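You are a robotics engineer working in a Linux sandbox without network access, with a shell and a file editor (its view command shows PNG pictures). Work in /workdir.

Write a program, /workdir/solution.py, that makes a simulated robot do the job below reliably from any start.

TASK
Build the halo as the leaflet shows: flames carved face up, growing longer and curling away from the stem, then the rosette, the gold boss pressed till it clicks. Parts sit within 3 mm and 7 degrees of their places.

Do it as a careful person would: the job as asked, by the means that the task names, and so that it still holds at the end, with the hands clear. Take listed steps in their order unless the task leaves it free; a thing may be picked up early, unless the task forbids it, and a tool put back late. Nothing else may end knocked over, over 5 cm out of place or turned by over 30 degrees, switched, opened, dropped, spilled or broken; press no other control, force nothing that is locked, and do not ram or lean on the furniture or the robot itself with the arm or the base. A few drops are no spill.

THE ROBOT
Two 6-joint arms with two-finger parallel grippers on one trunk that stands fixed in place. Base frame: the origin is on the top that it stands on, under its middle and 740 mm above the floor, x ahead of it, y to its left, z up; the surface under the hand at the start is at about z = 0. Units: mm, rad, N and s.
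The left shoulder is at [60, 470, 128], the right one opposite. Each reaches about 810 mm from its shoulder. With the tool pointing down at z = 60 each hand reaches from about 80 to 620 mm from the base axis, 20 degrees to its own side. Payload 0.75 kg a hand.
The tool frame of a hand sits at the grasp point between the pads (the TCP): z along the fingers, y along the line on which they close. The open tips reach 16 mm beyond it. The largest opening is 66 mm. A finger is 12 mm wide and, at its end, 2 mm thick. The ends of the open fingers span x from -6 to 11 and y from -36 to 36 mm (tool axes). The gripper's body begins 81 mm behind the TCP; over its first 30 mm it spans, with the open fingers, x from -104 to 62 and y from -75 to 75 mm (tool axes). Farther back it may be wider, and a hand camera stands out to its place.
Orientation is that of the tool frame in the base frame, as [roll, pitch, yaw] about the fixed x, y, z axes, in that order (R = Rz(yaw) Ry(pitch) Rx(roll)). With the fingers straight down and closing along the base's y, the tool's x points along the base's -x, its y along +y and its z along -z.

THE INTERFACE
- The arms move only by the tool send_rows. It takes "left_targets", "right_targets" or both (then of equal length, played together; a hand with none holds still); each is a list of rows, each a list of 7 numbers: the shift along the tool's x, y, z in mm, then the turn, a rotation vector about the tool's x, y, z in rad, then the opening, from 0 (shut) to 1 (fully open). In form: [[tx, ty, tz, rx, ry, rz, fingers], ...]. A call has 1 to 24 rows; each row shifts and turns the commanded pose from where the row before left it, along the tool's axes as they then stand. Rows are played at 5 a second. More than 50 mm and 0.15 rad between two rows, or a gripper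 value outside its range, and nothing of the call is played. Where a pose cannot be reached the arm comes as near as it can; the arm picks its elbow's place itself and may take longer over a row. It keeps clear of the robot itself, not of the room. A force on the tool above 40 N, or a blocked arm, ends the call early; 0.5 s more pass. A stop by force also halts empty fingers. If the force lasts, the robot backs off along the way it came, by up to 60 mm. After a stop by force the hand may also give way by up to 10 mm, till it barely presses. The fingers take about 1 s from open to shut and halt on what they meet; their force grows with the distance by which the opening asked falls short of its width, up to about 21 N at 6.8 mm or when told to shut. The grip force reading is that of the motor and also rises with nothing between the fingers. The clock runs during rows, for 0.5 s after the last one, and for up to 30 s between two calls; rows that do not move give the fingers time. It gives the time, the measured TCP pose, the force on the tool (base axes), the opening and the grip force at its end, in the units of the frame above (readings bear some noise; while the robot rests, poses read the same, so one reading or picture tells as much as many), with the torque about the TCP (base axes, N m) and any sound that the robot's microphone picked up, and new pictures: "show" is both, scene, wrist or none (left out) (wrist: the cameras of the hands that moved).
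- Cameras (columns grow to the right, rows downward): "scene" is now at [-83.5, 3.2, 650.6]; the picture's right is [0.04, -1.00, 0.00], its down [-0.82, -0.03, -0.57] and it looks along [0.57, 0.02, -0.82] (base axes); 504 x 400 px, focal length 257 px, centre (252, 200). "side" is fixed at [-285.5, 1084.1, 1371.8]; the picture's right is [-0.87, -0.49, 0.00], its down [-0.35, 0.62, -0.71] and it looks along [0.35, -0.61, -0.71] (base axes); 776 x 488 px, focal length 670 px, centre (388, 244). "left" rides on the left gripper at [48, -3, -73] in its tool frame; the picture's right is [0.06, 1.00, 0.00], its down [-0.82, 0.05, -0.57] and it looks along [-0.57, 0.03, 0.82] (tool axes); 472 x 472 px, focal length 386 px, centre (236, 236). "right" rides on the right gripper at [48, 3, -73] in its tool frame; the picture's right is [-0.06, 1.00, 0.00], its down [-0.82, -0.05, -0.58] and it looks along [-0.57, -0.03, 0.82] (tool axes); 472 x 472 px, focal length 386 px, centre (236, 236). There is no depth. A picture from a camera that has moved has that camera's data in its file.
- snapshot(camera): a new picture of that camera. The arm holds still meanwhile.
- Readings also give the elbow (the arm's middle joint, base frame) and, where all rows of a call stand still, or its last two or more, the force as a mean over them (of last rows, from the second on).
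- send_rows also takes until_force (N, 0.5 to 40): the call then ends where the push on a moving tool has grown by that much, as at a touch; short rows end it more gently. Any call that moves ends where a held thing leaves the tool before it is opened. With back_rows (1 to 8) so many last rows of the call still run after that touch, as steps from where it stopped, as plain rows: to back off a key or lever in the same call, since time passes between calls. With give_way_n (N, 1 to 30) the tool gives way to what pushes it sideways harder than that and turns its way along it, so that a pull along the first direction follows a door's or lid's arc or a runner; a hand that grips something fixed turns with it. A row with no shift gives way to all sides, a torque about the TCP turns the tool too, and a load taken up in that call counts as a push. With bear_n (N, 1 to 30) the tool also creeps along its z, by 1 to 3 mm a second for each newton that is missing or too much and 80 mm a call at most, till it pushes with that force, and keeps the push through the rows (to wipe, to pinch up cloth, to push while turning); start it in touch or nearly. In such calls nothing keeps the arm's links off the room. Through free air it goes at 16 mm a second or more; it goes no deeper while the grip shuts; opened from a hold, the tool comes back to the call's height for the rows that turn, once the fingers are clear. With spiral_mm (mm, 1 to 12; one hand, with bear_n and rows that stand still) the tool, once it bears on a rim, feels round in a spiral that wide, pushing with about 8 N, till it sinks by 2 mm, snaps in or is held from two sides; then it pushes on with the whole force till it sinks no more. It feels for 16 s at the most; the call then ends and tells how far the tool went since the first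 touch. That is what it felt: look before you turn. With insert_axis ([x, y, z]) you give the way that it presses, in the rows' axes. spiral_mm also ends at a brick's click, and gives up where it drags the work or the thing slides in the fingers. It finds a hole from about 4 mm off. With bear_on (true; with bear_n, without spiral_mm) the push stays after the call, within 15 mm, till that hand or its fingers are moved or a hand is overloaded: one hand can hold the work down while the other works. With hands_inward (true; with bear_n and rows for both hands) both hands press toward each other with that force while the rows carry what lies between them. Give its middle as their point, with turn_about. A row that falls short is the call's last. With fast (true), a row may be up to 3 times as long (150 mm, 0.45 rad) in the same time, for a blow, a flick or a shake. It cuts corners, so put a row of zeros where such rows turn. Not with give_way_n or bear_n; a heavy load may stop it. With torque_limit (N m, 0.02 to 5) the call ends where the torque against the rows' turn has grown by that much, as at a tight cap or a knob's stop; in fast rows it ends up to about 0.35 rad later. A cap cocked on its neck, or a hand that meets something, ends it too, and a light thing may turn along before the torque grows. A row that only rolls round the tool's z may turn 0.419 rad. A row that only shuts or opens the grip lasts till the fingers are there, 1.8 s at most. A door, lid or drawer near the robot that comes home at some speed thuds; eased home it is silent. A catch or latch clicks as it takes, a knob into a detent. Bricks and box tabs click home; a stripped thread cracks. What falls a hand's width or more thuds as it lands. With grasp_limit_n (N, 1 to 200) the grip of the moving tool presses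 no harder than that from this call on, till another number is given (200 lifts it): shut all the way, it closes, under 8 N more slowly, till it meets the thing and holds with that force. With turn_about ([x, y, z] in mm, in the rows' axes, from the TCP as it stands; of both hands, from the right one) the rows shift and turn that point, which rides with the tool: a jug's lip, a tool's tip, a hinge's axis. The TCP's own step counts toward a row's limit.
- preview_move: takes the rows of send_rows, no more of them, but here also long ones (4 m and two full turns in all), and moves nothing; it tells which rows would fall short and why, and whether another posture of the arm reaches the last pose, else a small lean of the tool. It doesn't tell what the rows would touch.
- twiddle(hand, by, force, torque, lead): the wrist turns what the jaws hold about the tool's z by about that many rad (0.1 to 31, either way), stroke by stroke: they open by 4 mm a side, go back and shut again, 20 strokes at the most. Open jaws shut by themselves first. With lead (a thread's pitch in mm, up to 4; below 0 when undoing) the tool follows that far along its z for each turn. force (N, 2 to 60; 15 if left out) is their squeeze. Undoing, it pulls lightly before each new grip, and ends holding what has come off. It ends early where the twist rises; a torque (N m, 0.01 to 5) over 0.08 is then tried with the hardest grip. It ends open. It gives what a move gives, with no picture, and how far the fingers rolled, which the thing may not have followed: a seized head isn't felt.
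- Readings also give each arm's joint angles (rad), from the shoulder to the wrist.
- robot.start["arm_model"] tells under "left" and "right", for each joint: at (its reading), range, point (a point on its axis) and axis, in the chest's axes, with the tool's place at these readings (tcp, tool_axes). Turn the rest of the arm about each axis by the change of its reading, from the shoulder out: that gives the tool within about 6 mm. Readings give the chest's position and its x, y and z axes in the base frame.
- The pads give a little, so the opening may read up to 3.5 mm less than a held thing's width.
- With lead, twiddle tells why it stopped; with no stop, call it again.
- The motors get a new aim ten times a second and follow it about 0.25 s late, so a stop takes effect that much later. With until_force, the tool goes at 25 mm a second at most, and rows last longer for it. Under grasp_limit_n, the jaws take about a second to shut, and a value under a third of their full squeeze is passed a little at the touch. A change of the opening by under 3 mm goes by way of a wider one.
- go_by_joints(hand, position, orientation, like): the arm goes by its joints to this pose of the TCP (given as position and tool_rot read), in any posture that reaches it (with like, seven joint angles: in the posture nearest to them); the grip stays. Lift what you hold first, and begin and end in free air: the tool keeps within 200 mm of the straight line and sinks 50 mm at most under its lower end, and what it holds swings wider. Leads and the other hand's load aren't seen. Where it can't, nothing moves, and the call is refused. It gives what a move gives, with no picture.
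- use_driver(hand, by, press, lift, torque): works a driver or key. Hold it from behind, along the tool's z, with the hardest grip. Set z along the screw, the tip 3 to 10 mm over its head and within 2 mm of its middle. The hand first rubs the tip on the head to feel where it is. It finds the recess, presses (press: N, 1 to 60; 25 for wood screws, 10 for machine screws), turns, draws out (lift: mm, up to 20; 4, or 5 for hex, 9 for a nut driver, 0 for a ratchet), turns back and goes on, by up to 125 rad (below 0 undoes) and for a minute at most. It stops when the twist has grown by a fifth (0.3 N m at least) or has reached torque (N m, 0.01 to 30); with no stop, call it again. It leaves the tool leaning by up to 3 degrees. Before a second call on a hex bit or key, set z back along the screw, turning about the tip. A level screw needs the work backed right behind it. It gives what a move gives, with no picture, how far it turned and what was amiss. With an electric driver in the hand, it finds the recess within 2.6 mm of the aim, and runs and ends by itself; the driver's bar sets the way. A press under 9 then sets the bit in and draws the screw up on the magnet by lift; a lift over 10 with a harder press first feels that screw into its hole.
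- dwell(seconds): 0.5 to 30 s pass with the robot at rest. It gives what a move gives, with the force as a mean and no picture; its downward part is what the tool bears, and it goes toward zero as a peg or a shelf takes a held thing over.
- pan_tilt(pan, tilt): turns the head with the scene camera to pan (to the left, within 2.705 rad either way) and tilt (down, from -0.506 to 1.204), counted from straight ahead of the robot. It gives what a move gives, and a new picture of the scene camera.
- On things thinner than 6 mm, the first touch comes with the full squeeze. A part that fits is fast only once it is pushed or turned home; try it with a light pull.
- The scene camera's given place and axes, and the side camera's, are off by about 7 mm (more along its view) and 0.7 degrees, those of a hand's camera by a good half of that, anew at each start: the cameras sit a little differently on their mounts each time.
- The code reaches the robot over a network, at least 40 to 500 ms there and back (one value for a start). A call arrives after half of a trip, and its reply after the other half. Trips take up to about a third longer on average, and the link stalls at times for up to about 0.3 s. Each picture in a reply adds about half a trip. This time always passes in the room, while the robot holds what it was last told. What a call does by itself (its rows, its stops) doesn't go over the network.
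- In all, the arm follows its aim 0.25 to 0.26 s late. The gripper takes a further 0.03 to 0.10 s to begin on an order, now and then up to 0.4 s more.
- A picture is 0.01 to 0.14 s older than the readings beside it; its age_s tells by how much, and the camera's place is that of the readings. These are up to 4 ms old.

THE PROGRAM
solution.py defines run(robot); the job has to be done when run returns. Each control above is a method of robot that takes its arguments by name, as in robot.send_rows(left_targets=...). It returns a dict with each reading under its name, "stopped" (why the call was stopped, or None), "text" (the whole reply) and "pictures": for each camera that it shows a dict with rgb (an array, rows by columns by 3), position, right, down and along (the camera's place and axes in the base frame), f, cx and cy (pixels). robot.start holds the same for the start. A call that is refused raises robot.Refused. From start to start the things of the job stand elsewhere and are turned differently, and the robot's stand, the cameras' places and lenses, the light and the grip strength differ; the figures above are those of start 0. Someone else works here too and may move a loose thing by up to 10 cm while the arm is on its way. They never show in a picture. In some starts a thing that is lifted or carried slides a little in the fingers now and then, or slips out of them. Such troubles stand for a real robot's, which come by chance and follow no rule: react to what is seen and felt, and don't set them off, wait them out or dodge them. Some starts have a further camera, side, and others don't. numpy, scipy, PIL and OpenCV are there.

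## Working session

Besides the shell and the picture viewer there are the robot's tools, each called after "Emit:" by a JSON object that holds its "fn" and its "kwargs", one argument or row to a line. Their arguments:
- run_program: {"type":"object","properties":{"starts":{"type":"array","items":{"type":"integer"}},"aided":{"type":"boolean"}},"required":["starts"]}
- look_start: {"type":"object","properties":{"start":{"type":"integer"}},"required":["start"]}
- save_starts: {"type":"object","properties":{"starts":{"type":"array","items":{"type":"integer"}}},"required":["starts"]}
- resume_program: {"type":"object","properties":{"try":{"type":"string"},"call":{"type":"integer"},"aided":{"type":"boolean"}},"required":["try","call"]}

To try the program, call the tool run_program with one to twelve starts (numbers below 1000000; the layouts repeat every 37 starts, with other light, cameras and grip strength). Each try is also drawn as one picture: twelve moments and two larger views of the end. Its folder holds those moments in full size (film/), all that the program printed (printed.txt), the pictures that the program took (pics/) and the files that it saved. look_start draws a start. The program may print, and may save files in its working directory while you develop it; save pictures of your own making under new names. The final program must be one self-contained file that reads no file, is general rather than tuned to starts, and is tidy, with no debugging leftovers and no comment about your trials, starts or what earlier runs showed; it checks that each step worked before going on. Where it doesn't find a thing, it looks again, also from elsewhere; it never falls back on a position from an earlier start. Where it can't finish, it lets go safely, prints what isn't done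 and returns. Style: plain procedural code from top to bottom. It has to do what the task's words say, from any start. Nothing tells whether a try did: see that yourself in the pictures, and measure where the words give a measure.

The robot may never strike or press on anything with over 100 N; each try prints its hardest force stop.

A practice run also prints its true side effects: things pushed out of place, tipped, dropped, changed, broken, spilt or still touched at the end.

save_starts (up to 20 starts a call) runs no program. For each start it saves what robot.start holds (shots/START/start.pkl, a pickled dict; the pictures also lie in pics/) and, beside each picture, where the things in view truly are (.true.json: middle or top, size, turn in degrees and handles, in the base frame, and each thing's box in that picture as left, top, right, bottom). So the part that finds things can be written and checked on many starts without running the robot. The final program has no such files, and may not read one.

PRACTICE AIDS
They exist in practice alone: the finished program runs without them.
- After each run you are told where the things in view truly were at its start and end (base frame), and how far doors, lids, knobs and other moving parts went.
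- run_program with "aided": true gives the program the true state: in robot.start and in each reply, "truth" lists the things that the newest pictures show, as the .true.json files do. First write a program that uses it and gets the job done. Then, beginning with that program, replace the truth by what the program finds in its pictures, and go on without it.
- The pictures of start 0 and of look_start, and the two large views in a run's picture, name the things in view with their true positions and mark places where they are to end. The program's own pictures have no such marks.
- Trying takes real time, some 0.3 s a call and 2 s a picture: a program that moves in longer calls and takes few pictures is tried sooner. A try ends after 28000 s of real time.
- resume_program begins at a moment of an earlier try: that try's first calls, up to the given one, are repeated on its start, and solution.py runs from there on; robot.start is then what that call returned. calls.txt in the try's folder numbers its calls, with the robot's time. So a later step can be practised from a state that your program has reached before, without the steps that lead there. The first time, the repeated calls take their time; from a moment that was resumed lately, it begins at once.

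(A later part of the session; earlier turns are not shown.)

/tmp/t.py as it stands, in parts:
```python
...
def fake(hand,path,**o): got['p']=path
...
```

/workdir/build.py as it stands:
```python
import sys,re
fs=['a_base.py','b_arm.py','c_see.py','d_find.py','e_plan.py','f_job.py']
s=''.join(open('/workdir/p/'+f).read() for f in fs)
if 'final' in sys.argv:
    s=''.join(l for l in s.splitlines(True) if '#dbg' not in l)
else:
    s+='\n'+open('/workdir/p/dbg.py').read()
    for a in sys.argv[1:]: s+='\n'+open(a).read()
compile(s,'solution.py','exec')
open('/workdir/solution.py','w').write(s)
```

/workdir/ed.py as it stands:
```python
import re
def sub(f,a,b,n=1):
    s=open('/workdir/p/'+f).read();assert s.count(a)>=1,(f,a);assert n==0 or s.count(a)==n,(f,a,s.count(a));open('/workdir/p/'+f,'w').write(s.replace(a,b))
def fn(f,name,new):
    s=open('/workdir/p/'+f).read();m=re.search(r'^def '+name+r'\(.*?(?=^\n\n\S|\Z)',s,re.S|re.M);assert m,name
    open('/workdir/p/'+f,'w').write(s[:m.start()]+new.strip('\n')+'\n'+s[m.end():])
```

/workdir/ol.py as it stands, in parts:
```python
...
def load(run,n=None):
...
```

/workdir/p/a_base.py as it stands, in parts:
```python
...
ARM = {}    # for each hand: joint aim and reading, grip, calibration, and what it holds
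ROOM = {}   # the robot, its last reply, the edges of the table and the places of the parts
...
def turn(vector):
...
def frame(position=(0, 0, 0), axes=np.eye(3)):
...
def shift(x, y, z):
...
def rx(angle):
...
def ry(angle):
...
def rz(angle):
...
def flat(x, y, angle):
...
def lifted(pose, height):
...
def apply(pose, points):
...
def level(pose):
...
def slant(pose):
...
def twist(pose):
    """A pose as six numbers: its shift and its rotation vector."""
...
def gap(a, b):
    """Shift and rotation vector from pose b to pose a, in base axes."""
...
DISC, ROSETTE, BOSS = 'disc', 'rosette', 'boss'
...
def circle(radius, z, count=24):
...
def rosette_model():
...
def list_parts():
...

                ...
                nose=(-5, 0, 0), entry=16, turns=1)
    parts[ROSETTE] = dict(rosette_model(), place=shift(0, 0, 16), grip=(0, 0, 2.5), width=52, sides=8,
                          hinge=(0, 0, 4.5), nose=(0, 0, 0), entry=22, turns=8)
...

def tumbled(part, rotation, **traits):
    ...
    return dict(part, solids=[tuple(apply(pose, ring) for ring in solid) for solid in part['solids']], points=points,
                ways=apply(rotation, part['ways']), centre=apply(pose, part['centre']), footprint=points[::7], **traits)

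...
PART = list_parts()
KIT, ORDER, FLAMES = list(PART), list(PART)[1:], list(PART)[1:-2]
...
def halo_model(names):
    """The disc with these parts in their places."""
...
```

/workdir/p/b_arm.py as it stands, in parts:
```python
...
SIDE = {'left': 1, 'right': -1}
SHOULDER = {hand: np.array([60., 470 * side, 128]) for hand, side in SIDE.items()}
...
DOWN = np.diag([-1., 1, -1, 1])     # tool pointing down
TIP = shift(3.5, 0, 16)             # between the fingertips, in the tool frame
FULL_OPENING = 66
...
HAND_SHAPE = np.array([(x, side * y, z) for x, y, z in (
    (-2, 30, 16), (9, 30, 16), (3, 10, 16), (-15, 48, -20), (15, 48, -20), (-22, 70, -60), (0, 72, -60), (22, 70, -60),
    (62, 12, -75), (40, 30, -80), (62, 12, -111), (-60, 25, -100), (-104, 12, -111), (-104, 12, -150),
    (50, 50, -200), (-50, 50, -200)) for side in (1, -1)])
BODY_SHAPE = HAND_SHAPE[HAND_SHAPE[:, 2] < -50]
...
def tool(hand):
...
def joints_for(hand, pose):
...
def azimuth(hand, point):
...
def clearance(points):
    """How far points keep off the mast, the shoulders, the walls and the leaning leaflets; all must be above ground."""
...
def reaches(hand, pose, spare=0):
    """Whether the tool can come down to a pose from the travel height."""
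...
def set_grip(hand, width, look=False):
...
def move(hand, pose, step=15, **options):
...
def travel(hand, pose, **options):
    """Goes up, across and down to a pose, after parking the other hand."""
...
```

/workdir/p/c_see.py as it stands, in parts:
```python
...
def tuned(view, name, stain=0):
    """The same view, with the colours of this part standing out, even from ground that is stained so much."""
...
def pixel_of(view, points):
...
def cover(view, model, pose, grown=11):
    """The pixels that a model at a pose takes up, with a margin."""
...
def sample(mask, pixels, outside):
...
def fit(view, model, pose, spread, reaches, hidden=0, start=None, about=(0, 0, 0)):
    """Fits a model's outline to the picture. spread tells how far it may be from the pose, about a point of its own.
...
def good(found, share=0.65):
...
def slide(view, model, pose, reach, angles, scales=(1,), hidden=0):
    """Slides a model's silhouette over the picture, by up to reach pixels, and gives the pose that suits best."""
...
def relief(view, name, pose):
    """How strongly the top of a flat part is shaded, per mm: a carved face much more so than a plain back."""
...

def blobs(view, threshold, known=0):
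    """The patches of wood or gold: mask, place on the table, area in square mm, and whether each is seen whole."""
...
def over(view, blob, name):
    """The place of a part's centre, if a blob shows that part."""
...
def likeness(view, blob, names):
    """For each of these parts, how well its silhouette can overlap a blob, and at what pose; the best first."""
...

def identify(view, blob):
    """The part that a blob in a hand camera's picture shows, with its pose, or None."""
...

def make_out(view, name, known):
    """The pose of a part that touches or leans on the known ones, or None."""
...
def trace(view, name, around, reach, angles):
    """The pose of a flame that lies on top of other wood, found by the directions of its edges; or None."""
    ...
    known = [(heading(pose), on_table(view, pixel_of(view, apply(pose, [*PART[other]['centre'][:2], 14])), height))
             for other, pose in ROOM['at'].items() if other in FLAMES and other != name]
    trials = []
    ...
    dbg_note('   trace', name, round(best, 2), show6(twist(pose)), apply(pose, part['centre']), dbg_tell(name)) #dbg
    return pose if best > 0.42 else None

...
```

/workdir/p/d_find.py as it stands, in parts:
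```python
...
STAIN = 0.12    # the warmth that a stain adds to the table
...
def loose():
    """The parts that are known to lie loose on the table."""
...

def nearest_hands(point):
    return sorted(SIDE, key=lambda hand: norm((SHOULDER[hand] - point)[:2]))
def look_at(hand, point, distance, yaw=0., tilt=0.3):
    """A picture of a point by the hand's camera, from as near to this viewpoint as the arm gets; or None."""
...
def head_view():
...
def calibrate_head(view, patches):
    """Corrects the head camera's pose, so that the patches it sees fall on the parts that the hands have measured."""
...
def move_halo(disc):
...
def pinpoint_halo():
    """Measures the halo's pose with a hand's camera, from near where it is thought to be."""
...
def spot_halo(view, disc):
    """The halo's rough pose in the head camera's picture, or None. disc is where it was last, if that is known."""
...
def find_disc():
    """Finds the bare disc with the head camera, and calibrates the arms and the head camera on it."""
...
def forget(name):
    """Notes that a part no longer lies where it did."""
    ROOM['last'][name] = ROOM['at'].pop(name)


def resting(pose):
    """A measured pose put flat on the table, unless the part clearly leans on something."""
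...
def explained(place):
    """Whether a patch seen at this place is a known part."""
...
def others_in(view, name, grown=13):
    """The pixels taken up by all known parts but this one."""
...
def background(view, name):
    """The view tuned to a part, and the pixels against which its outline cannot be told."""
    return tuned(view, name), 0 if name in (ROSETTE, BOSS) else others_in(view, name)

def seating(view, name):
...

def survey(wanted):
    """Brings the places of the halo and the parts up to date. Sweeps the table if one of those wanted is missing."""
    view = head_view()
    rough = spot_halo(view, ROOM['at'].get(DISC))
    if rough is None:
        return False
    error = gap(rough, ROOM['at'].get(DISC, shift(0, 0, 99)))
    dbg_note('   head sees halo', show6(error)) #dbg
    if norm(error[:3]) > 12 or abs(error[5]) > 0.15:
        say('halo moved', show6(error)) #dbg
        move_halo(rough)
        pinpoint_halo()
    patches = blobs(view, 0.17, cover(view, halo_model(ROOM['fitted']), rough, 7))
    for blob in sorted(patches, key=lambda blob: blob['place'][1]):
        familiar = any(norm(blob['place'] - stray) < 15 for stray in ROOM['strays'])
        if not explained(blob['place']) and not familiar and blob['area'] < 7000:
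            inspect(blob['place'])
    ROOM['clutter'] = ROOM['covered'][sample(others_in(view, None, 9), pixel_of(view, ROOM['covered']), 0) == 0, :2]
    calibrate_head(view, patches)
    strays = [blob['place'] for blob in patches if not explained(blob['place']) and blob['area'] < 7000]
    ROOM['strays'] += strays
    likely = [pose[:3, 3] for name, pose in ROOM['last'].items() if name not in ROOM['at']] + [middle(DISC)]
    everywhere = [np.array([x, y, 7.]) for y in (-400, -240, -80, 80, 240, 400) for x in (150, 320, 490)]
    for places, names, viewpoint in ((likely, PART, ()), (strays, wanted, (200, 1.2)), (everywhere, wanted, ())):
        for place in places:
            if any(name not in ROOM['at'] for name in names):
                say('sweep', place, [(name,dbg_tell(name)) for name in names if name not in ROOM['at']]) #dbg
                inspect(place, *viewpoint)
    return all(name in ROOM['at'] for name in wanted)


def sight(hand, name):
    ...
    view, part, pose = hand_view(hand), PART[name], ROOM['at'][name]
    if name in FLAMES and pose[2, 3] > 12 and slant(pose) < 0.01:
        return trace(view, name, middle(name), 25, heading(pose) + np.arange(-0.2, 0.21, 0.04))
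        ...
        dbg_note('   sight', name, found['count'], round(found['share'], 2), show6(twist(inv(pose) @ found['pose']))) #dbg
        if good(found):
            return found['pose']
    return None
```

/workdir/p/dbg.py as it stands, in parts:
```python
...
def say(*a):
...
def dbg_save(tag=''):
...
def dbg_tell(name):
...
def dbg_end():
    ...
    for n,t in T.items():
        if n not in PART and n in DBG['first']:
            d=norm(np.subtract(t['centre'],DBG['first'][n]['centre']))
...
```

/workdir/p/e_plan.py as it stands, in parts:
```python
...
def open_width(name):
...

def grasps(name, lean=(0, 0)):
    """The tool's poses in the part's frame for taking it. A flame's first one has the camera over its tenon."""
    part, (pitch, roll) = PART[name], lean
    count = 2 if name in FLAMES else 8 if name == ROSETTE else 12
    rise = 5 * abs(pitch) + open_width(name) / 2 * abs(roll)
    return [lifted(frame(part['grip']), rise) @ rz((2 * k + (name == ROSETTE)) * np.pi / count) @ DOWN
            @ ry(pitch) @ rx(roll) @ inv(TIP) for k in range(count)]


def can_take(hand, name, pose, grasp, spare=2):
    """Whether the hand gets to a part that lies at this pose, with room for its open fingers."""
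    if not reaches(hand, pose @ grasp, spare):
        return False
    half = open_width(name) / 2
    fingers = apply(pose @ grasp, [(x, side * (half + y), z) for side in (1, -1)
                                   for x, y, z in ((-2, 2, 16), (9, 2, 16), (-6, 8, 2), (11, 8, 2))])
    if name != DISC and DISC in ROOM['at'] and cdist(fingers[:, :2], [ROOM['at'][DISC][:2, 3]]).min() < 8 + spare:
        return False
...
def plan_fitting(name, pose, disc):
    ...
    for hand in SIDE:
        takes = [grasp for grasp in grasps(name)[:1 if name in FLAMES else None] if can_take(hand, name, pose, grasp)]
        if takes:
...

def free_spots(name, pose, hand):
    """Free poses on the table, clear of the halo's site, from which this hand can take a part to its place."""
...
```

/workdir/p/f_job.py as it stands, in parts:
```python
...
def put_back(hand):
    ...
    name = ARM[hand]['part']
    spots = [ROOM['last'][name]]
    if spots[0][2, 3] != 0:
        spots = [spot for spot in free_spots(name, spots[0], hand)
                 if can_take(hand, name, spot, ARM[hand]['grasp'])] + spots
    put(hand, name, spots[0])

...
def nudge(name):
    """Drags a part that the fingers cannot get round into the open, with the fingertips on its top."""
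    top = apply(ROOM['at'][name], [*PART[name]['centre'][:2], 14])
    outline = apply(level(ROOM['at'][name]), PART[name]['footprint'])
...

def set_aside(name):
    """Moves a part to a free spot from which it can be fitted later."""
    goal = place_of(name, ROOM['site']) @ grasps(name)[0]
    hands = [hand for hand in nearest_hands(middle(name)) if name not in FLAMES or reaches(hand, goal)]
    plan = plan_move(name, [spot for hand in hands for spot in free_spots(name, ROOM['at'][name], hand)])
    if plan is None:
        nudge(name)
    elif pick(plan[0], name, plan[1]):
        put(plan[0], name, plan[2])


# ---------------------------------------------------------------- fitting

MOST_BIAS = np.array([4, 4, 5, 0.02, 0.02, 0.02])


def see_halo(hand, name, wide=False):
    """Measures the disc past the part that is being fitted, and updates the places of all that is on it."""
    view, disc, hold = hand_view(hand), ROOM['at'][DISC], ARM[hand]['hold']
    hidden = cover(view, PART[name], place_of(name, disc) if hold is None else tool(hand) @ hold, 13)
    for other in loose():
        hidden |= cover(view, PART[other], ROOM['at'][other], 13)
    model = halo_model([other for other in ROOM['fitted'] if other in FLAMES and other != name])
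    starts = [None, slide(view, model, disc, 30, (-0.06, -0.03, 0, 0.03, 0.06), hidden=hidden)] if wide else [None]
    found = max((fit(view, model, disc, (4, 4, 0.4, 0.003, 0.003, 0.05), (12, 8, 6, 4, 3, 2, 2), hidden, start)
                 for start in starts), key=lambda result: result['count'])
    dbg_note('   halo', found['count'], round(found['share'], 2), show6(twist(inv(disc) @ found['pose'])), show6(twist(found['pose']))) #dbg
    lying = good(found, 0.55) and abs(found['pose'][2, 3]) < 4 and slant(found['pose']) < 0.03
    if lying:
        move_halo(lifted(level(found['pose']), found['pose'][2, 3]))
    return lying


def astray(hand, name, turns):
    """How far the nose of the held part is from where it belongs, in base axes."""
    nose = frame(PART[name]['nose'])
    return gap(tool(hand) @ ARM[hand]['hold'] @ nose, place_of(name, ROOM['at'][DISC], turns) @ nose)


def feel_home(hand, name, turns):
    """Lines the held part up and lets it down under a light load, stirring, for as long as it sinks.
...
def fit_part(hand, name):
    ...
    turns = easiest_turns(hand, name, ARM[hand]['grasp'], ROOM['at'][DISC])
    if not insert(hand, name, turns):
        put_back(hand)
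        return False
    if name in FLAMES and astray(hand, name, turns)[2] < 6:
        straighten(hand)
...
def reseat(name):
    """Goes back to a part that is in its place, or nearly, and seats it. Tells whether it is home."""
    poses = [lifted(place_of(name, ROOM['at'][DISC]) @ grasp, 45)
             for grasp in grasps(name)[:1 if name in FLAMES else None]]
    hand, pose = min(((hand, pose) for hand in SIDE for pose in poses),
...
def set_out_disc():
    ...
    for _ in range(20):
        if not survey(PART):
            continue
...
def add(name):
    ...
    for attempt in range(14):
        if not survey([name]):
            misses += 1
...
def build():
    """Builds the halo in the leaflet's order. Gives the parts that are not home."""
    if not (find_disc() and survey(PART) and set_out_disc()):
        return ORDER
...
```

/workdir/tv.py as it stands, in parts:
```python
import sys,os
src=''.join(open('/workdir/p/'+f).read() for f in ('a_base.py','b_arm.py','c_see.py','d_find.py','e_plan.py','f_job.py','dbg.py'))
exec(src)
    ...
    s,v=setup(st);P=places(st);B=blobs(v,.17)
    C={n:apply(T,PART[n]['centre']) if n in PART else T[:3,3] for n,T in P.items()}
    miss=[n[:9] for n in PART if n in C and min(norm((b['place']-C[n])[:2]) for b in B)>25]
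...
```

View /workdir/v/m.png

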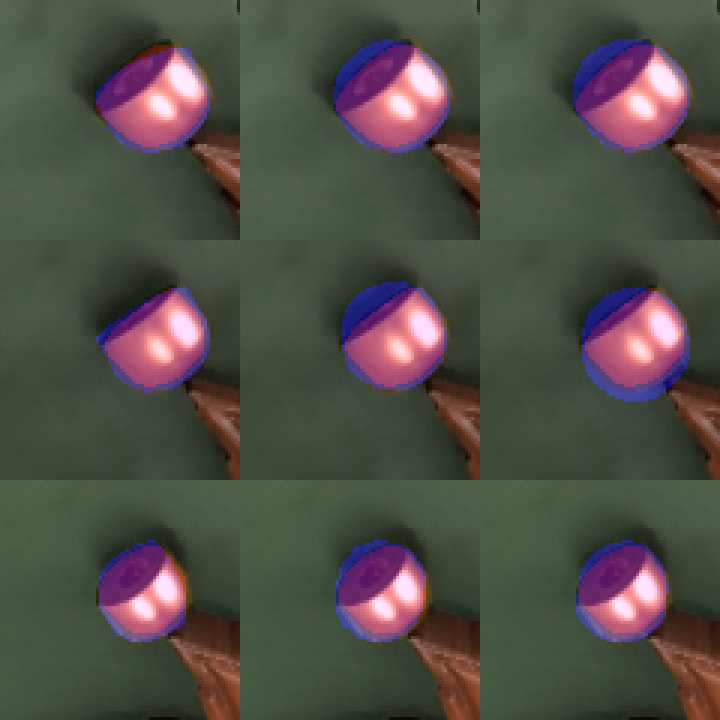

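```bash
cd /workdir; cat > /tmp/ed4.py <<'E'
from ed import *
# ---- vision
sub('c_see.py','''def blobs(view, threshold, known=0):''','''def hollow(view, pose):
    """Whether the middle of the boss's top is much darker than the ring around it, as the hole in its base is."""
    middle, inner, outer = [cover(view, dict(solids=[(circle(radius, 16.4),) * 2]), pose, 1) for radius in (3, 6, 10)]
    if not (middle.any() and (outer > inner).any()):
        return False
    brightness = view['smooth'].sum(2)
    return np.median(brightness[middle > 0]) < 0.65 * np.median(brightness[outer > inner])


def faces(view, name, pose):
    """Whether a part that fits the picture at this pose has the top that it should have, lying as it does."""
    lies = PART[name]['lies']
    if lies not in ('face up', 'face down') or name == DISC:
        return True
    dbg_note('   faces', name, hollow(view, pose) if PART[name]['real'] == BOSS else round(relief(view, name, pose), 3)) #dbg
    if PART[name]['real'] == BOSS:
        return hollow(view, pose) == (lies == 'face down')
    return relief(view, name, pose) > 0.018 if lies == 'face up' else relief(view, name, pose) < 0.025


def blobs(view, threshold, known=0):''')
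fn('c_see.py','identify','''
def overlap_of(view, name, pose, blob, known=0):
    mask = cover(view, PART[name], pose, 1) > known
    return (mask & blob['mask']).sum() / (mask | blob['mask']).sum()


def identify(view, blob, names):
    """Which of these parts a blob in a hand camera's picture shows, with its pose; or None."""
    results = []
    for _, name, pose in likeness(view, blob, names)[:4]:
        found = fit(view, PART[name], pose, (6, 6, 4, 0.02, 0.02, 0.2), (6, 4, 3, 2, 2))
        overlap = overlap_of(view, name, found['pose'], blob)
        dbg_note('   like', name, round(overlap, 2), round(found['share'], 2), found['count'], found['pose'][:3, 3]) #dbg
        if (overlap + found['share'] > 1.62 and good(found, 0.7)
                and abs(found['pose'][2, 3]) < 0.05 * view['pose'][2, 3] and faces(view, name, found['pose'])):
            results.append((2 * overlap + found['share'], name, found['pose']))
    return max(results, key=lambda result: result[0])[1:] if results else None
''')
fn('c_see.py','make_out','''
def make_out(view, names, known):
    """Which of these forms of a part touches or leans on the known parts, with its pose; or None."""
    results = []
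    for blob in blobs(view, 0.17, known):
        beside = any(distance([blob['place'][:2]], other) < 40 for other in ROOM['at'])
        for name in names:
            part = PART[name]
            if blob['whole'] and 0.35 < blob['area'] / part['area'] < 2.4:
                angles = np.arange(0, 2 * np.pi / part['turns'] - 0.01, np.pi / 24)
                for sector in np.array_split(angles, 4):
                    rough = slide(view, part, frame(over(view, blob, name) - part['centre']), 35, sector, hidden=known)
                    leaning = 0.15 if part['lies'].startswith('face') else 0.03
                    found = fit(view, part, rough, (8, 8, 50 * leaning, leaning, leaning, 0.15), (10, 8, 5, 3, 2, 2),
                                known, about=part['centre'] * (leaning < 0.1))
                    overlap = overlap_of(view, name, found['pose'], blob, known)
                    dbg_note('   make out', name, round(overlap, 2), round(found['share'], 2), found['count'], show6(twist(found['pose']))) #dbg
                    if (overlap > 0.78 and good(found, 0.75) and -8 < found['pose'][2, 3] < (35 if beside else 8)
                            and faces(view, name, found['pose'])):
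                        results.append((2 * overlap + found['share'], name, found['pose']))
    return max(results, key=lambda result: result[0])[1:] if results else None
''')
sub('c_see.py',"for other, pose in ROOM['at'].items() if other in FLAMES and other != name]","for other, pose in ROOM['at'].items() if other in FLAMES and other != part['real']]")
sub('c_see.py',"    return pose if best > 0.42 else None","    return pose if best > 0.42 and faces(view, name, pose) else None")
# ---- finding
sub('d_find.py','''def nearest_hands(point):''','''def forms_of(names):
    """All the ways in which these parts may lie."""
    return [form for form, part in PART.items() if part['real'] in names]


def missing(names):
    """Those of these parts whose place is not known."""
    return [name for name in names if not any(PART[form]['real'] == name for form in ROOM['at'])]


def nearest_hands(point):''')
sub('d_find.py',"""    ROOM['last'][name] = ROOM['at'].pop(name)
""","""    ROOM['last'][PART[name]['real']] = ROOM['at'].pop(name)


def locate(name, pose):
    \"\"\"Notes where a part lies, and in which way.\"\"\"
    for form in forms_of([PART[name]['real']]):
        ROOM['at'].pop(form, None)
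    ROOM['at'][name] = pose
""")
sub('d_find.py',"0 if name in (ROSETTE, BOSS) else others_in(view, name)","0 if PART[name]['real'] in (ROSETTE, BOSS) else others_in(view, name)")
fn('d_find.py','inspect','''
def seek(view, name, place):
    """Searches a view for a lost part: in its slot, against other parts, or on top of them. Gives form and pose."""
    (tuned_view, known), home = background(view, name), place_of(name, ROOM['at'][DISC])
    height = seating(view, name) if norm(gap(ROOM['last'][name], home)[:2]) < 15 else None
    if height is not None:
        return name, lifted(home, max(height, 0))
    found = make_out(tuned_view, forms_of([name]), known)
    for form in (name, name + ' face down'):
        if found is None and name in FLAMES:
            pose = trace(view, form, place, 130, np.arange(0, 2 * np.pi, np.pi / 40))
            found = None if pose is None else (form, pose)
    return found


def inspect(place, distance=260, yaw=0.):
    """Looks down on a place and notes every loose part that is in full view, and any that was lost there."""
    views = (look_at(hand, place, distance, yaw) for hand in nearest_hands(place))
    view, told = next((view for view in views if view is not None), None), [DISC, *ROOM['fitted']]
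    if view is None:
        return
    names = KIT + [form for form in forms_of(missing(ROOM['last'])) if form not in KIT]
    for tuned_view in (view, tuned(view, None, STAIN), tuned(view, ROSETTE), tuned(view, BOSS)):
        for blob in blobs(tuned_view, 0.17):
            if blob['whole'] and not explained(blob['place']) and norm((blob['place'] - place)[:2]) < 220:
                name, pose = identify(tuned_view, blob, names) or (DISC, None)
                if PART[name]['real'] not in told:
                    locate(name, level(pose))
                    told.append(PART[name]['real'])
                    dbg_note('   found', name, show6(twist(pose)), apply(pose, PART[name]['centre']), dbg_tell(PART[name]['real'])) #dbg
    for lost in missing(ROOM['last']):
        name, pose = seek(view, lost, place) or (lost, None)
        if pose is not None:
            locate(name, resting(pose))
            say('made out', name, show6(twist(pose)), apply(pose, PART[name]['centre']), dbg_tell(lost)) #dbg
''')
fn('d_find.py','survey','''
def survey(wanted):
    """Brings the places of the halo and the parts up to date. Sweeps the table if one of those wanted is missing."""
    view, lost = head_view(), missing(ROOM['last'])
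    rough = spot_halo(view, ROOM['at'].get(DISC))
    if rough is None:
        return False
    error = gap(rough, ROOM['at'].get(DISC, shift(0, 0, 99)))
    dbg_note('   head sees halo', show6(error)) #dbg
    if norm(error[:3]) > 12 or abs(error[5]) > 0.15:
        say('halo moved', show6(error)) #dbg
        move_halo(rough)
        pinpoint_halo()
    patches = blobs(view, 0.17, cover(view, halo_model(ROOM['fitted']), rough, 7))
    for blob in sorted(patches, key=lambda blob: blob['place'][1]):
        familiar = any(norm(blob['place'] - stray) < 15 for stray in ROOM['strays'])
        if not explained(blob['place']) and not familiar and blob['area'] < 7000:
            inspect(blob['place'], 170 if missing(ROOM['last']) else 260)
    ROOM['clutter'] = ROOM['covered'][sample(others_in(view, None, 9), pixel_of(view, ROOM['covered']), 0) == 0, :2]
    calibrate_head(view, patches)
    strays = [blob['place'] for blob in patches if not explained(blob['place']) and blob['area'] < 7000]
    ROOM['strays'] += strays
    likely = [ROOM['last'][name][:3, 3] for name in missing(ROOM['last'])] + [middle(DISC)]
    everywhere = [np.array([x, y, 7.]) for y in (-400, -240, -80, 80, 240, 400) for x in (150, 320, 490)]
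    for places, names, viewpoint in ((likely, KIT, ()), (strays, wanted, (200, 1.2)), (everywhere, wanted, ())):
        for place in places:
            if missing(names):
                say('sweep', place, [(name,dbg_tell(name)) for name in missing(names)]) #dbg
                inspect(place, *viewpoint)
    return not missing(wanted)
''')
sub('d_find.py',"    view, lost = head_view(), missing(ROOM['last'])\n","    view = head_view()\n")
sub('d_find.py',"    if name in FLAMES and pose[2, 3] > 12 and slant(pose) < 0.01:","    if part['real'] in FLAMES and pose[2, 3] > 12 and slant(pose) < 0.01:")
sub('d_find.py',"""        if good(found):
            return found['pose']""","""        if good(found) and faces(view, name, found['pose']):
            return found['pose']""")
# ---- planning
fn('e_plan.py','grasps','''
def grasps(name, lean=(0, 0)):
    """The tool's poses in the part's frame for taking it. A flame's first one has the camera over its tenon."""
    part, (pitch, roll) = PART[name], lean
    rise = 5 * abs(pitch) + open_width(name) / 2 * abs(roll)
    return [lifted(frame(part['grip']), rise) @ rz((2 * k + (part['real'] == ROSETTE)) * np.pi / part['sides']) @ DOWN
            @ ry(pitch) @ rx(roll) @ inv(TIP) for k in range(part['sides'])]


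def working_grasps(name):
    """The grasps in which a part can be fitted or, if it lies wrongly, be turned over."""
    part = PART[name]
    return grasps(name, (part['pitch'], 0))[:1 if part['sides'] == 2 and part['lies'] != 'on edge' else None]
''')
sub('e_plan.py',"""    if name != DISC and DISC in ROOM['at'] and cdist(""","""    if any(point[2] < 40 and room_at(point[:2], name) < 25 for point in apply(pose @ grasp, BODY_SHAPE)):
        return False
    if name != DISC and DISC in ROOM['at'] and cdist(""")
sub('e_plan.py',"takes = [grasp for grasp in grasps(name)[:1 if name in FLAMES else None] if can_take(hand, name, pose, grasp)]","takes = [grasp for grasp in working_grasps(name) if can_take(hand, name, pose, grasp)]")
fn('e_plan.py','free_spots','''
def free_spots(name, pose, hand, grasp):
    """Free poses on the table near this one, clear of the halo's site, at which a hand gets to a part in this grasp."""
    part, site, near = PART[name], ROOM['site'], pose[:2, 3]
    size = norm(part['footprint'] - part['centre'], axis=1).max()
    places = [np.array([x, y]) for x in range(130, 480, 20) for y in range(-390, 391, 20)]
    spots = []
    for p in sorted(places, key=lambda p: norm(p - near) + 2 * abs(norm(p - SHOULDER[hand][:2]) - 360)):
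        if (len(spots) < 120 and norm(p - site[:2, 3]) > 165 + size and room_at(p, name) > size + 22
                and clearance(circle(size + 12, 0) + [*p, 0]) > 0):
            turned = [flat(*p, azimuth(hand, p) + angle) @ shift(*-part['centre'][:2], 0)
                      for angle in (0, 0.7, -0.7, 1.4, -1.4, 2.1, -2.1)]
            spots += [spot for spot in turned if can_take(hand, name, spot, grasp, 6)]
    return spots


def tipped(name, grasp):
    """The tool's pose when it has tipped a part past its balance, just above the table, and the way the part falls.

    Both are given in the frame of the part as it lay; it comes down about there again.
    """
    part = PART[name]
    axis = np.array([1, 0, 0]) if part['lies'] == 'on edge' else -grasp[:3, 1]
    pose = frame(part['centre'], turn(part['tipping'] * axis)) @ frame(-part['centre'])
    rise = -min(apply(pose, part['points'])[:, 2].min() - 2, apply(pose @ grasp, HAND_SHAPE)[:, 2].min() - 4,
                apply(pose @ grasp, BODY_SHAPE)[:, 2].min() - 12)
    fall = np.cross(axis, [0, 0, 1])
    return frame(fall * -(part['centre'][2] + rise) + [0, 0, rise]) @ pose @ grasp, fall


def plan_tipping(name):
    """The hand, the grasp and the spot for turning a part that lies wrongly; or None."""
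    pose = ROOM['at'][name]
    takes = [(hand, grasp) for hand in SIDE for grasp in working_grasps(name) if can_take(hand, name, pose, grasp)]
    for hand, grasp in sorted(takes, key=lambda take: strain(take[0], pose @ take[1])):
        release, fall = tipped(name, grasp)
        for spot in free_spots(name, pose, hand, release):
            if can_take(hand, name, spot, frame(25 * fall) @ release):
                return hand, grasp, spot
    return None
''')
# ---- job
sub('f_job.py',"""    spots = [ROOM['last'][name]]
    if spots[0][2, 3] != 0:
        spots = [spot for spot in free_spots(name, spots[0], hand)
                 if can_take(hand, name, spot, ARM[hand]['grasp'])] + spots
""","""    spots = [ROOM['last'][PART[name]['real']]]
    if spots[0][2, 3] != 0:
        spots = free_spots(name, spots[0], hand, ARM[hand]['grasp']) + spots
""")
fn('f_job.py','set_aside','''
def set_aside(name):
    """Moves a part to a free spot from which it can be fitted later, or be turned over."""
    grasp, pose = working_grasps(name)[0], ROOM['at'][name]
    hands = [hand for hand in nearest_hands(middle(name))
             if name not in FLAMES or reaches(hand, place_of(name, ROOM['site']) @ grasp)]
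    plan = plan_move(name, [spot for hand in hands for spot in free_spots(name, pose, hand, grasp)])
    if plan is None:
        nudge(name)
    elif pick(plan[0], name, plan[1]):
        put(plan[0], name, plan[2])


def turn_up(name):
    """Takes a part that lies wrongly to a free spot, tips it past its balance there and lets it fall face up."""
    plan = plan_tipping(name) if ROOM['at'][name][2, 3] == 0 else None
    if plan is None:
        return set_aside(name)
    hand, grasp, spot = plan
    release, fall = tipped(name, grasp)
    if take(hand, name, grasp):
        say('turn up', name, hand, show6(twist(spot)), joints_for(hand, spot @ release)) #dbg
        travel(hand, lifted(spot @ release, 70), still=0)
        if holds(hand, name):
            move(hand, spot @ release, 10)
            ROOM['last'][PART[name]['real']] = spot
        ARM[hand]['hold'] = None
        set_grip(hand, FULL_OPENING if PART[name]['real'] != BOSS else open_width(name))
        away = frame(25 * spot[:3, :3] @ fall) @ tool(hand)
        move(hand, away, 8, still=0)
        move(hand, lifted(away, 80), still=0)
    return None


def take_stock(wanted):
    """Surveys the table and turns face up what lies otherwise. Tells whether the wanted parts lie ready."""
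    for _ in range(8):
        if not survey(wanted):
            return False
        wrong = [name for name in loose() if name not in KIT]
        if not wrong:
            return True
        turn_up(wrong[0])
    return False
''')
sub('f_job.py',"""             for grasp in grasps(name)[:1 if name in FLAMES else None]]""","""             for grasp in working_grasps(name)]""")
sub('f_job.py',"""    poses = [lifted(place_of(name, ROOM['at'][DISC]) @ grasp, 45)
             for grasp in working_grasps(name)]""","""    poses = [lifted(place_of(name, ROOM['at'][DISC]) @ grasp, 45) for grasp in working_grasps(name)]""")
sub('f_job.py',"        if not survey(PART):","        if not take_stock(KIT):")
sub('f_job.py',"        if not survey([name]):","        if not take_stock([name]):")
sub('f_job.py',"find_disc() and survey(PART) and","find_disc() and survey(KIT) and")
sub('f_job.py',"""    top = apply(ROOM['at'][name], [*PART[name]['centre'][:2], 14])""","""    top = apply(ROOM['at'][name], [*PART[name]['centre'][:2], PART[name]['points'][:, 2].max() - 2])""") if 0 else None
sub('dbg.py',"if n not in PART and","if n not in KIT and")
E
python3 /tmp/ed4.py; sed -i 's/n in PART/n in KIT/' tv.py tp.py; python3 build.py; grep -n "PART\b" p/*.py | grep -v "PART\[" 
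```

```text
p/a_base.py:228:PART = list_parts()
p/a_base.py:229:KIT, ORDER, FLAMES = list(PART), list(PART)[1:], list(PART)[1:-2]
p/a_base.py:230:PART.update(list_tumbles(PART))
p/d_find.py:19:    return [form for form, part in PART.items() if part['real'] in names]
```

```bash
cd /workdir; cat > /tmp/ed5.py <<'E'
from ed import *
sub('f_job.py',"""    top = apply(ROOM['at'][name], [*PART[name]['centre'][:2], 14])""","""    top = apply(ROOM['at'][name], PART[name]['centre'] * [1, 1, 2])""")
sub('d_find.py',"170 if missing(ROOM['last']) else 260","190 if missing(ROOM['last']) else 260")
sub('f_job.py',"""    if not insert(hand, name, turns):
        put_back(hand)
        return False""","""    if not insert(hand, name, turns):
        put_back(hand)
        ROOM['at'].pop(name, None)      # so that it is looked at anew
        return False""")
sub('a_base.py',"ways=apply(rotation, part['ways']), centre=apply(pose, part['centre']), footprint=points[::7], **traits)","ways=apply(rotation, part['ways']), centre=apply(pose, part['centre']), footprint=points[::7], **traits)")
sub('a_base.py',"dict(rosette_model(), place","dict(rosette_model(), place")
E
python3 /tmp/ed5.py
cat > eT.py <<'E'
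# tumble test: parts are let go from a tilted hand, then found and turned up again
RNG=np.random.default_rng(int.from_bytes(os.urandom(3),'big'))
def build():
    if not (find_disc() and survey(KIT)): return ORDER
    ROOM['site']=level(ROOM['at'][DISC]);dbg_save('start')
    names=[BOSS,ROSETTE,'crown flame']+list(RNG.permutation(FLAMES[1:]))[:4]
    for name in [str(n) for n in RNG.permutation(names)]+[BOSS]:
        if missing([name]) or name not in ROOM['at']: continue
        real=PART[name];fake=dict(real,pitch=.75,tipping=RNG.choice([1.57,2]) if name==BOSS else 2)
        if name in FLAMES and RNG.random()<.5: fake=dict(real,lies='on edge',tipping=1.45,pitch=0)
        plan=None
        for attempt in range(2):
            if name not in ROOM['at']: break
            PART[name]=fake;plan=plan_tipping(name)
            if plan: break
            PART[name]=dict(real,pitch=fake['pitch']);set_aside(name);PART[name]=real;survey([name])
        if plan is None: PART[name]=real;say('NOPLAN',name);continue
        hand,grasp,spot=plan;release,fall=tipped(name,grasp);PART[name]=real
        if not take(hand,name,grasp): say('NOTAKE',name);survey([name]);continue
        travel(hand,lifted(spot@release,70),still=0);move(hand,lifted(spot@release,RNG.choice([0,0,25])),10)
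        ARM[hand]['hold']=None;set_grip(hand,66);move(hand,lifted(tool(hand),80),still=0)
        head_view();say('LANDED',name,dbg_tell(name));dbg_save('landed')
        ok=take_stock([name]);head_view();say('RESULT',name,ok,dbg_tell(name))
        if not ok:
            ROOM['last'].pop(name,None)
            for f in forms_of([name]): ROOM['at'].pop(f,None)
    return []
E
cat > /tmp/x.py <<'E'
from ol import *
import time
load('runs/031_start12',0)
for h in SIDE: ARM[h]['barred']=[]
ROOM['clutter']=np.array([[900,900.]])
for n in [k for k in PART if k not in KIT and 'right' not in k and 'medium' not in k and 'short' not in k]:
    r=PART[n]['real'];old=ROOM['at'].pop(r);res=[];t=time.time()
    for a in np.arange(0,6.28,.785):
        ROOM['at'][n]=flat(*old[:2,3],a);p=plan_tipping(n);res.append(p[0][0] if p else '-')
        if p: last=p
    rel,fall=tipped(n,last[1]);P=last[2]@rel
    print(n,''.join(res),'tip z %.0f'%(P@TIP)[2,3],'low %.0f'%apply(P@inv(last[1]),PART[n]['points'])[:,2].min(),np.round(joints_for(last[0],P),2).tolist(),'%.1fs'%((time.time()-t)/8))
    del ROOM['at'][n];ROOM['at'][r]=old
E
python3 build.py; python3 /tmp/x.py
```

```text
boss on side ----l-r- tip z 8 low 6 [0.7, 0.6, 1.64, 0.5, 1.54, -2.6] 0.2s
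crown flame face down ---r---- tip z 39 low 7 [1.61, 0.34, 2.44, -1.08, 1.4, 2.78] 0.1s
left long flame face down -ll-lll- tip z 39 low 10 [-0.83, 0.72, 1.61, 0.77, 1.82, -2.67] 0.8s
left tiny flame face down -ll----- tip z 39 low 17 [-0.59, 0.74, 1.57, 0.77, 1.84, -2.66] 0.4s
rosette face down rrrrrrrr tip z 39 low 14 [1.01, 0.77, 1.5, -0.7, 1.94, 2.59] 1.4s
boss face down llllllll tip z 13 low 2 [-0.54, 0.67, 1.47, -0.61, 1.52, 2.32] 0.8s
crown flame on edge 1 -------- tip z 48 low 41 [-1.16, 0.47, 2.0, 1.08, 1.39, 1.13] 0.0s
crown flame on edge 6 ----rrr- tip z 22 low 2 [0.59, 0.01, 2.43, 0.6, 1.05, 2.29] 0.1s
crown flame on edge 10 rr------ tip z 22 low 2 [0.6, 0.02, 2.4, 0.6, 1.05, -0.85] 0.1s
left long flame on edge 1 llllllll tip z 34 low 2 [-0.9, 0.29, 1.94, 0.67, 1.11, -0.65] 0.2s
left long flame on edge 5 llllllll tip z 22 low 2 [-0.94, 0.33, 1.94, 0.67, 1.1, -0.7] 0.3s
left long flame on edge 7 llllllll tip z 22 low 2 [-0.94, 0.33, 1.94, 0.67, 1.1, -0.7] 0.3s
left tiny flame on edge 0 llllllll tip z 23 low 2 [-0.68, 0.31, 1.97, 0.67, 1.09, -0.7] 0.3s
left tiny flame on edge 1 llllllll tip z 24 low 2 [-0.68, 0.31, 1.97, 0.67, 1.09, -0.7] 0.3s
left tiny flame on edge 2 llllllll tip z 22 low 2 [-0.69, 0.32, 1.96, 0.67, 1.1, -0.71] 0.4s
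left tiny flame on edge 5 llllllll tip z 22 low 2 [-0.69, 0.32, 1.96, 0.67, 1.09, -0.71] 0.3s
left tiny flame on edge 8 llllllll tip z 22 low 2 [-0.7, 0.32, 1.96, 0.66, 1.1, -0.71] 0.4s
```

```bash
cd /workdir; python3 build.py eT.py
```

```text
(no output)
```

Emit:
{"fn": "run_program", "kwargs": {
  "starts": [22,23,32,12],
  "aided": true
}}

```text
start 22: the program ran to its end; ended at 625 s after 207 calls; force stops 0; side effects: none; picture: runs/033_start22/film.png
truly, at the start (base frame, mm): halo disc middle [358.0, 7.0, 19.0], turned 151.0 degrees; crown flame middle [543.0, -388.0, 8.0], turned -19.0 degrees; left long flame middle [191.0, 104.0, 8.0], turned -48.0 degrees; right long flame middle [409.0, -190.0, 8.0], turned 99.0 degrees; left medium flame middle [317.0, 222.0, 8.0], turned -85.0 degrees; right medium flame middle [416.0, 194.0, 8.0], turned -70.0 degrees; left short flame middle [116.0, -103.0, 8.0], turned -158.0 degrees; right short flame middle [205.0, 230.0, 8.0], turned 101.0 degrees; left tiny flame middle [399.0, 371.0, 8.0], turned -78.0 degrees; right tiny flame middle [318.0, -219.0, 8.0], turned -47.0 degrees; lotus rosette middle [515.0, -237.0, 7.0], turned 160.0 degrees; gold boss middle [186.0, -33.0, 9.0], turned 53.0 degrees; halo leaflet middle [619.0, 51.0, 133.0], turned -89.0 degrees
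truly, at the end (base frame, mm): halo disc middle [358.0, 7.0, 19.0], turned 151.0 degrees; crown flame middle [382.0, -302.0, 8.0], turned -169.0 degrees; left long flame middle [191.0, 104.0, 8.0], turned -48.0 degrees; right long flame middle [363.0, -195.0, 8.0], turned -22.0 degrees; left medium flame middle [317.0, 222.0, 8.0], turned -86.0 degrees; right medium flame middle [405.0, 268.0, 8.0], turned 30.0 degrees; left short flame middle [116.0, -103.0, 8.0], turned -158.0 degrees; right short flame middle [340.0, 184.0, 8.0], turned -110.0 degrees; left tiny flame middle [409.0, 372.0, 8.0], turned -78.0 degrees; right tiny flame middle [318.0, -219.0, 8.0], turned -46.0 degrees; lotus rosette middle [387.0, -384.0, 7.0], turned -55.0 degrees; gold boss middle [260.0, -230.0, 9.0], turned 21.0 degrees; bud finial middle [240.0, 450.0, 21.0], turned -90.0 degrees; lantern roof middle [365.0, 545.0, 32.0], turned -90.0 degrees; battery candle middle [240.0, 650.0, 31.0], turned -90.0 degrees; lantern base middle [335.0, 790.0, 20.0], turned -90.0 degrees
The halo is built and the boss has clicked.

start 23: the program ran to its end; ended at 1031 s after 338 calls; force stops 0; side effects: none; picture: runs/033_start23/film.png
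truly, at the start (base frame, mm): halo disc middle [390.0, -55.0, 19.0], turned 9.0 degrees; crown flame middle [174.0, -81.0, 8.0], turned -158.0 degrees; left long flame middle [184.0, 96.0, 8.0], turned 0.0 degrees; right long flame middle [184.0, -3.0, 8.0], turned -4.0 degrees; left medium flame middle [295.0, 170.0, 8.0], turned -1.0 degrees; right medium flame middle [288.0, 88.0, 8.0], turned 13.0 degrees; left short flame middle [328.0, -350.0, 8.0], turned -119.0 degrees; right short flame middle [433.0, 277.0, 8.0], turned -49.0 degrees; left tiny flame middle [372.0, 383.0, 8.0], turned -91.0 degrees; right tiny flame middle [270.0, -159.0, 8.0], turned 98.0 degrees; lotus rosette middle [517.0, -371.0, 7.0], turned -33.0 degrees; gold boss middle [164.0, 263.0, 9.0], turned -78.0 degrees; halo leaflet middle [619.0, -10.0, 133.0], turned -90.0 degrees
truly, at the end (base frame, mm): halo disc middle [390.0, -55.0, 19.0], turned 9.0 degrees; crown flame middle [129.0, -99.0, 8.0], turned -14.0 degrees; left long flame middle [190.0, 136.0, 8.0], turned -176.0 degrees; right long flame middle [184.0, -3.0, 8.0], turned -4.0 degrees; left medium flame middle [295.0, 170.0, 8.0], turned -1.0 degrees; right medium flame middle [290.0, 86.0, 8.0], turned 15.0 degrees; left short flame middle [328.0, -350.0, 8.0], turned -119.0 degrees; right short flame middle [392.0, 270.0, 8.0], turned -50.0 degrees; left tiny flame middle [401.0, 354.0, 8.0], turned 34.0 degrees; right tiny flame middle [340.0, -253.0, 8.0], turned 135.0 degrees; lotus rosette middle [406.0, -402.0, 7.0], turned 10.0 degrees; gold boss middle [144.0, 114.0, 9.0], turned -166.0 degrees; bud finial middle [240.0, 450.0, 21.0], turned -90.0 degrees; lantern roof middle [365.0, 545.0, 32.0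], turned -90.0 degrees; battery candle middle [240.0, 650.0, 31.0], turned -90.0 degrees; lantern base middle [335.0, 790.0, 20.0], turned -90.0 degrees
The halo is built and the boss has clicked.

start 32: the program ran to its end; ended at 661 s after 232 calls; force stops 0; side effects: none; picture: runs/033_start32/film.png
truly, at the start (base frame, mm): halo disc middle [176.0, 41.0, 19.0], turned 162.0 degrees; crown flame middle [251.0, -396.0, 8.0], turned -47.0 degrees; left long flame middle [447.0, 248.0, 8.0], turned -139.0 degrees; right long flame middle [402.0, -196.0, 8.0], turned 3.0 degrees; left medium flame middle [439.0, -3.0, 8.0], turned -125.0 degrees; right medium flame middle [349.0, 14.0, 8.0], turned 174.0 degrees; left short flame middle [111.0, -197.0, 8.0], turned -55.0 degrees; right short flame middle [329.0, 239.0, 8.0], turned -43.0 degrees; left tiny flame middle [469.0, 380.0, 8.0], turned -85.0 degrees; right tiny flame middle [449.0, -94.0, 8.0], turned 9.0 degrees; lotus rosette middle [424.0, -380.0, 7.0], turned 52.0 degrees; gold boss middle [228.0, 342.0, 9.0], turned -54.0 degrees; halo leaflet middle [619.0, -10.0, 133.0], turned -90.0 degrees
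truly, at the end (base frame, mm): halo disc middle [176.0, 41.0, 19.0], turned 162.0 degrees; crown flame middle [367.0, -309.0, 8.0], turned 122.0 degrees; left long flame middle [447.0, 248.0, 8.0], turned -139.0 degrees; right long flame middle [402.0, -196.0, 8.0], turned 3.0 degrees; left medium flame middle [269.0, -160.0, 8.0], turned 102.0 degrees; right medium flame middle [424.0, 201.0, 8.0], turned -92.0 degrees; left short flame middle [111.0, -197.0, 8.0], turned -55.0 degrees; right short flame middle [333.0, 244.0, 8.0], turned -163.0 degrees; left tiny flame middle [469.0, 380.0, 8.0], turned -85.0 degrees; right tiny flame middle [384.0, -119.0, 8.0], turned -4.0 degrees; lotus rosette middle [419.0, -396.0, 7.0], turned 79.0 degrees; gold boss middle [383.0, 310.0, 9.0], turned -143.0 degrees; bud finial middle [240.0, 450.0, 21.0], turned -90.0 degrees; lantern roof middle [365.0, 545.0, 32.0], turned -90.0 degrees; battery candle middle [240.0, 650.0, 31.0], turned -90.0 degrees; lantern base middle [335.0, 790.0, 20.0], turned -90.0 degrees
The halo is built and the boss has clicked.

start 12: the program ran to its end; ended at 1438 s after 411 calls; force stops 0; side effects: none; picture: runs/033_start12/film.png
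truly, at the start (base frame, mm): halo disc middle [334.0, -50.0, 19.0], turned -29.0 degrees; crown flame middle [196.0, -348.0, 8.0], turned 9.0 degrees; left long flame middle [119.0, 67.0, 8.0], turned 148.0 degrees; right long flame middle [131.0, -55.0, 8.0], turned 44.0 degrees; left medium flame middle [288.0, 156.0, 8.0], turned 100.0 degrees; right medium flame middle [225.0, 237.0, 8.0], turned -10.0 degrees; left short flame middle [33.0, -108.0, 8.0], turned -169.0 degrees; right short flame middle [126.0, 198.0, 8.0], turned -15.0 degrees; left tiny flame middle [512.0, 249.0, 8.0], turned -20.0 degrees; right tiny flame middle [184.0, -168.0, 8.0], turned -24.0 degrees; lotus rosette middle [310.0, -270.0, 7.0], turned -40.0 degrees; gold boss middle [387.0, 106.0, 9.0], turned 50.0 degrees; halo leaflet middle [569.0, -60.0, 133.0], turned -90.0 degrees; bud finial middle [190.0, 400.0, 21.0], turned -90.0 degrees
truly, at the end (base frame, mm): halo disc middle [316.0, 3.0, 19.0], turned -31.0 degrees; crown flame middle [360.0, -233.0, 8.0], turned -22.0 degrees; left long flame middle [346.0, 335.0, 8.0], turned 15.0 degrees; right long flame middle [131.0, -55.0, 8.0], turned 44.0 degrees; left medium flame middle [462.0, 317.0, 8.0], turned 154.0 degrees; right medium flame middle [368.0, 255.0, 8.0], turned -128.0 degrees; left short flame middle [384.0, -315.0, 8.0], turned -77.0 degrees; right short flame middle [126.0, 198.0, 8.0], turned -15.0 degrees; left tiny flame middle [512.0, 249.0, 8.0], turned -20.0 degrees; right tiny flame middle [184.0, -168.0, 8.0], turned -24.0 degrees; lotus rosette middle [401.0, -384.0, 7.0], turned 14.0 degrees; gold boss middle [252.0, -155.0, 9.0], turned 99.0 degrees; lantern roof middle [315.0, 495.0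, 32.0], turned -90.0 degrees; bud finial middle [190.0, 400.0, 21.0], turned -90.0 degrees; battery candle middle [190.0, 600.0, 31.0], turned -90.0 degrees; lantern base middle [285.0, 740.0, 20.0], turned -90.0 degrees
The halo is built and the boss has clicked.
```

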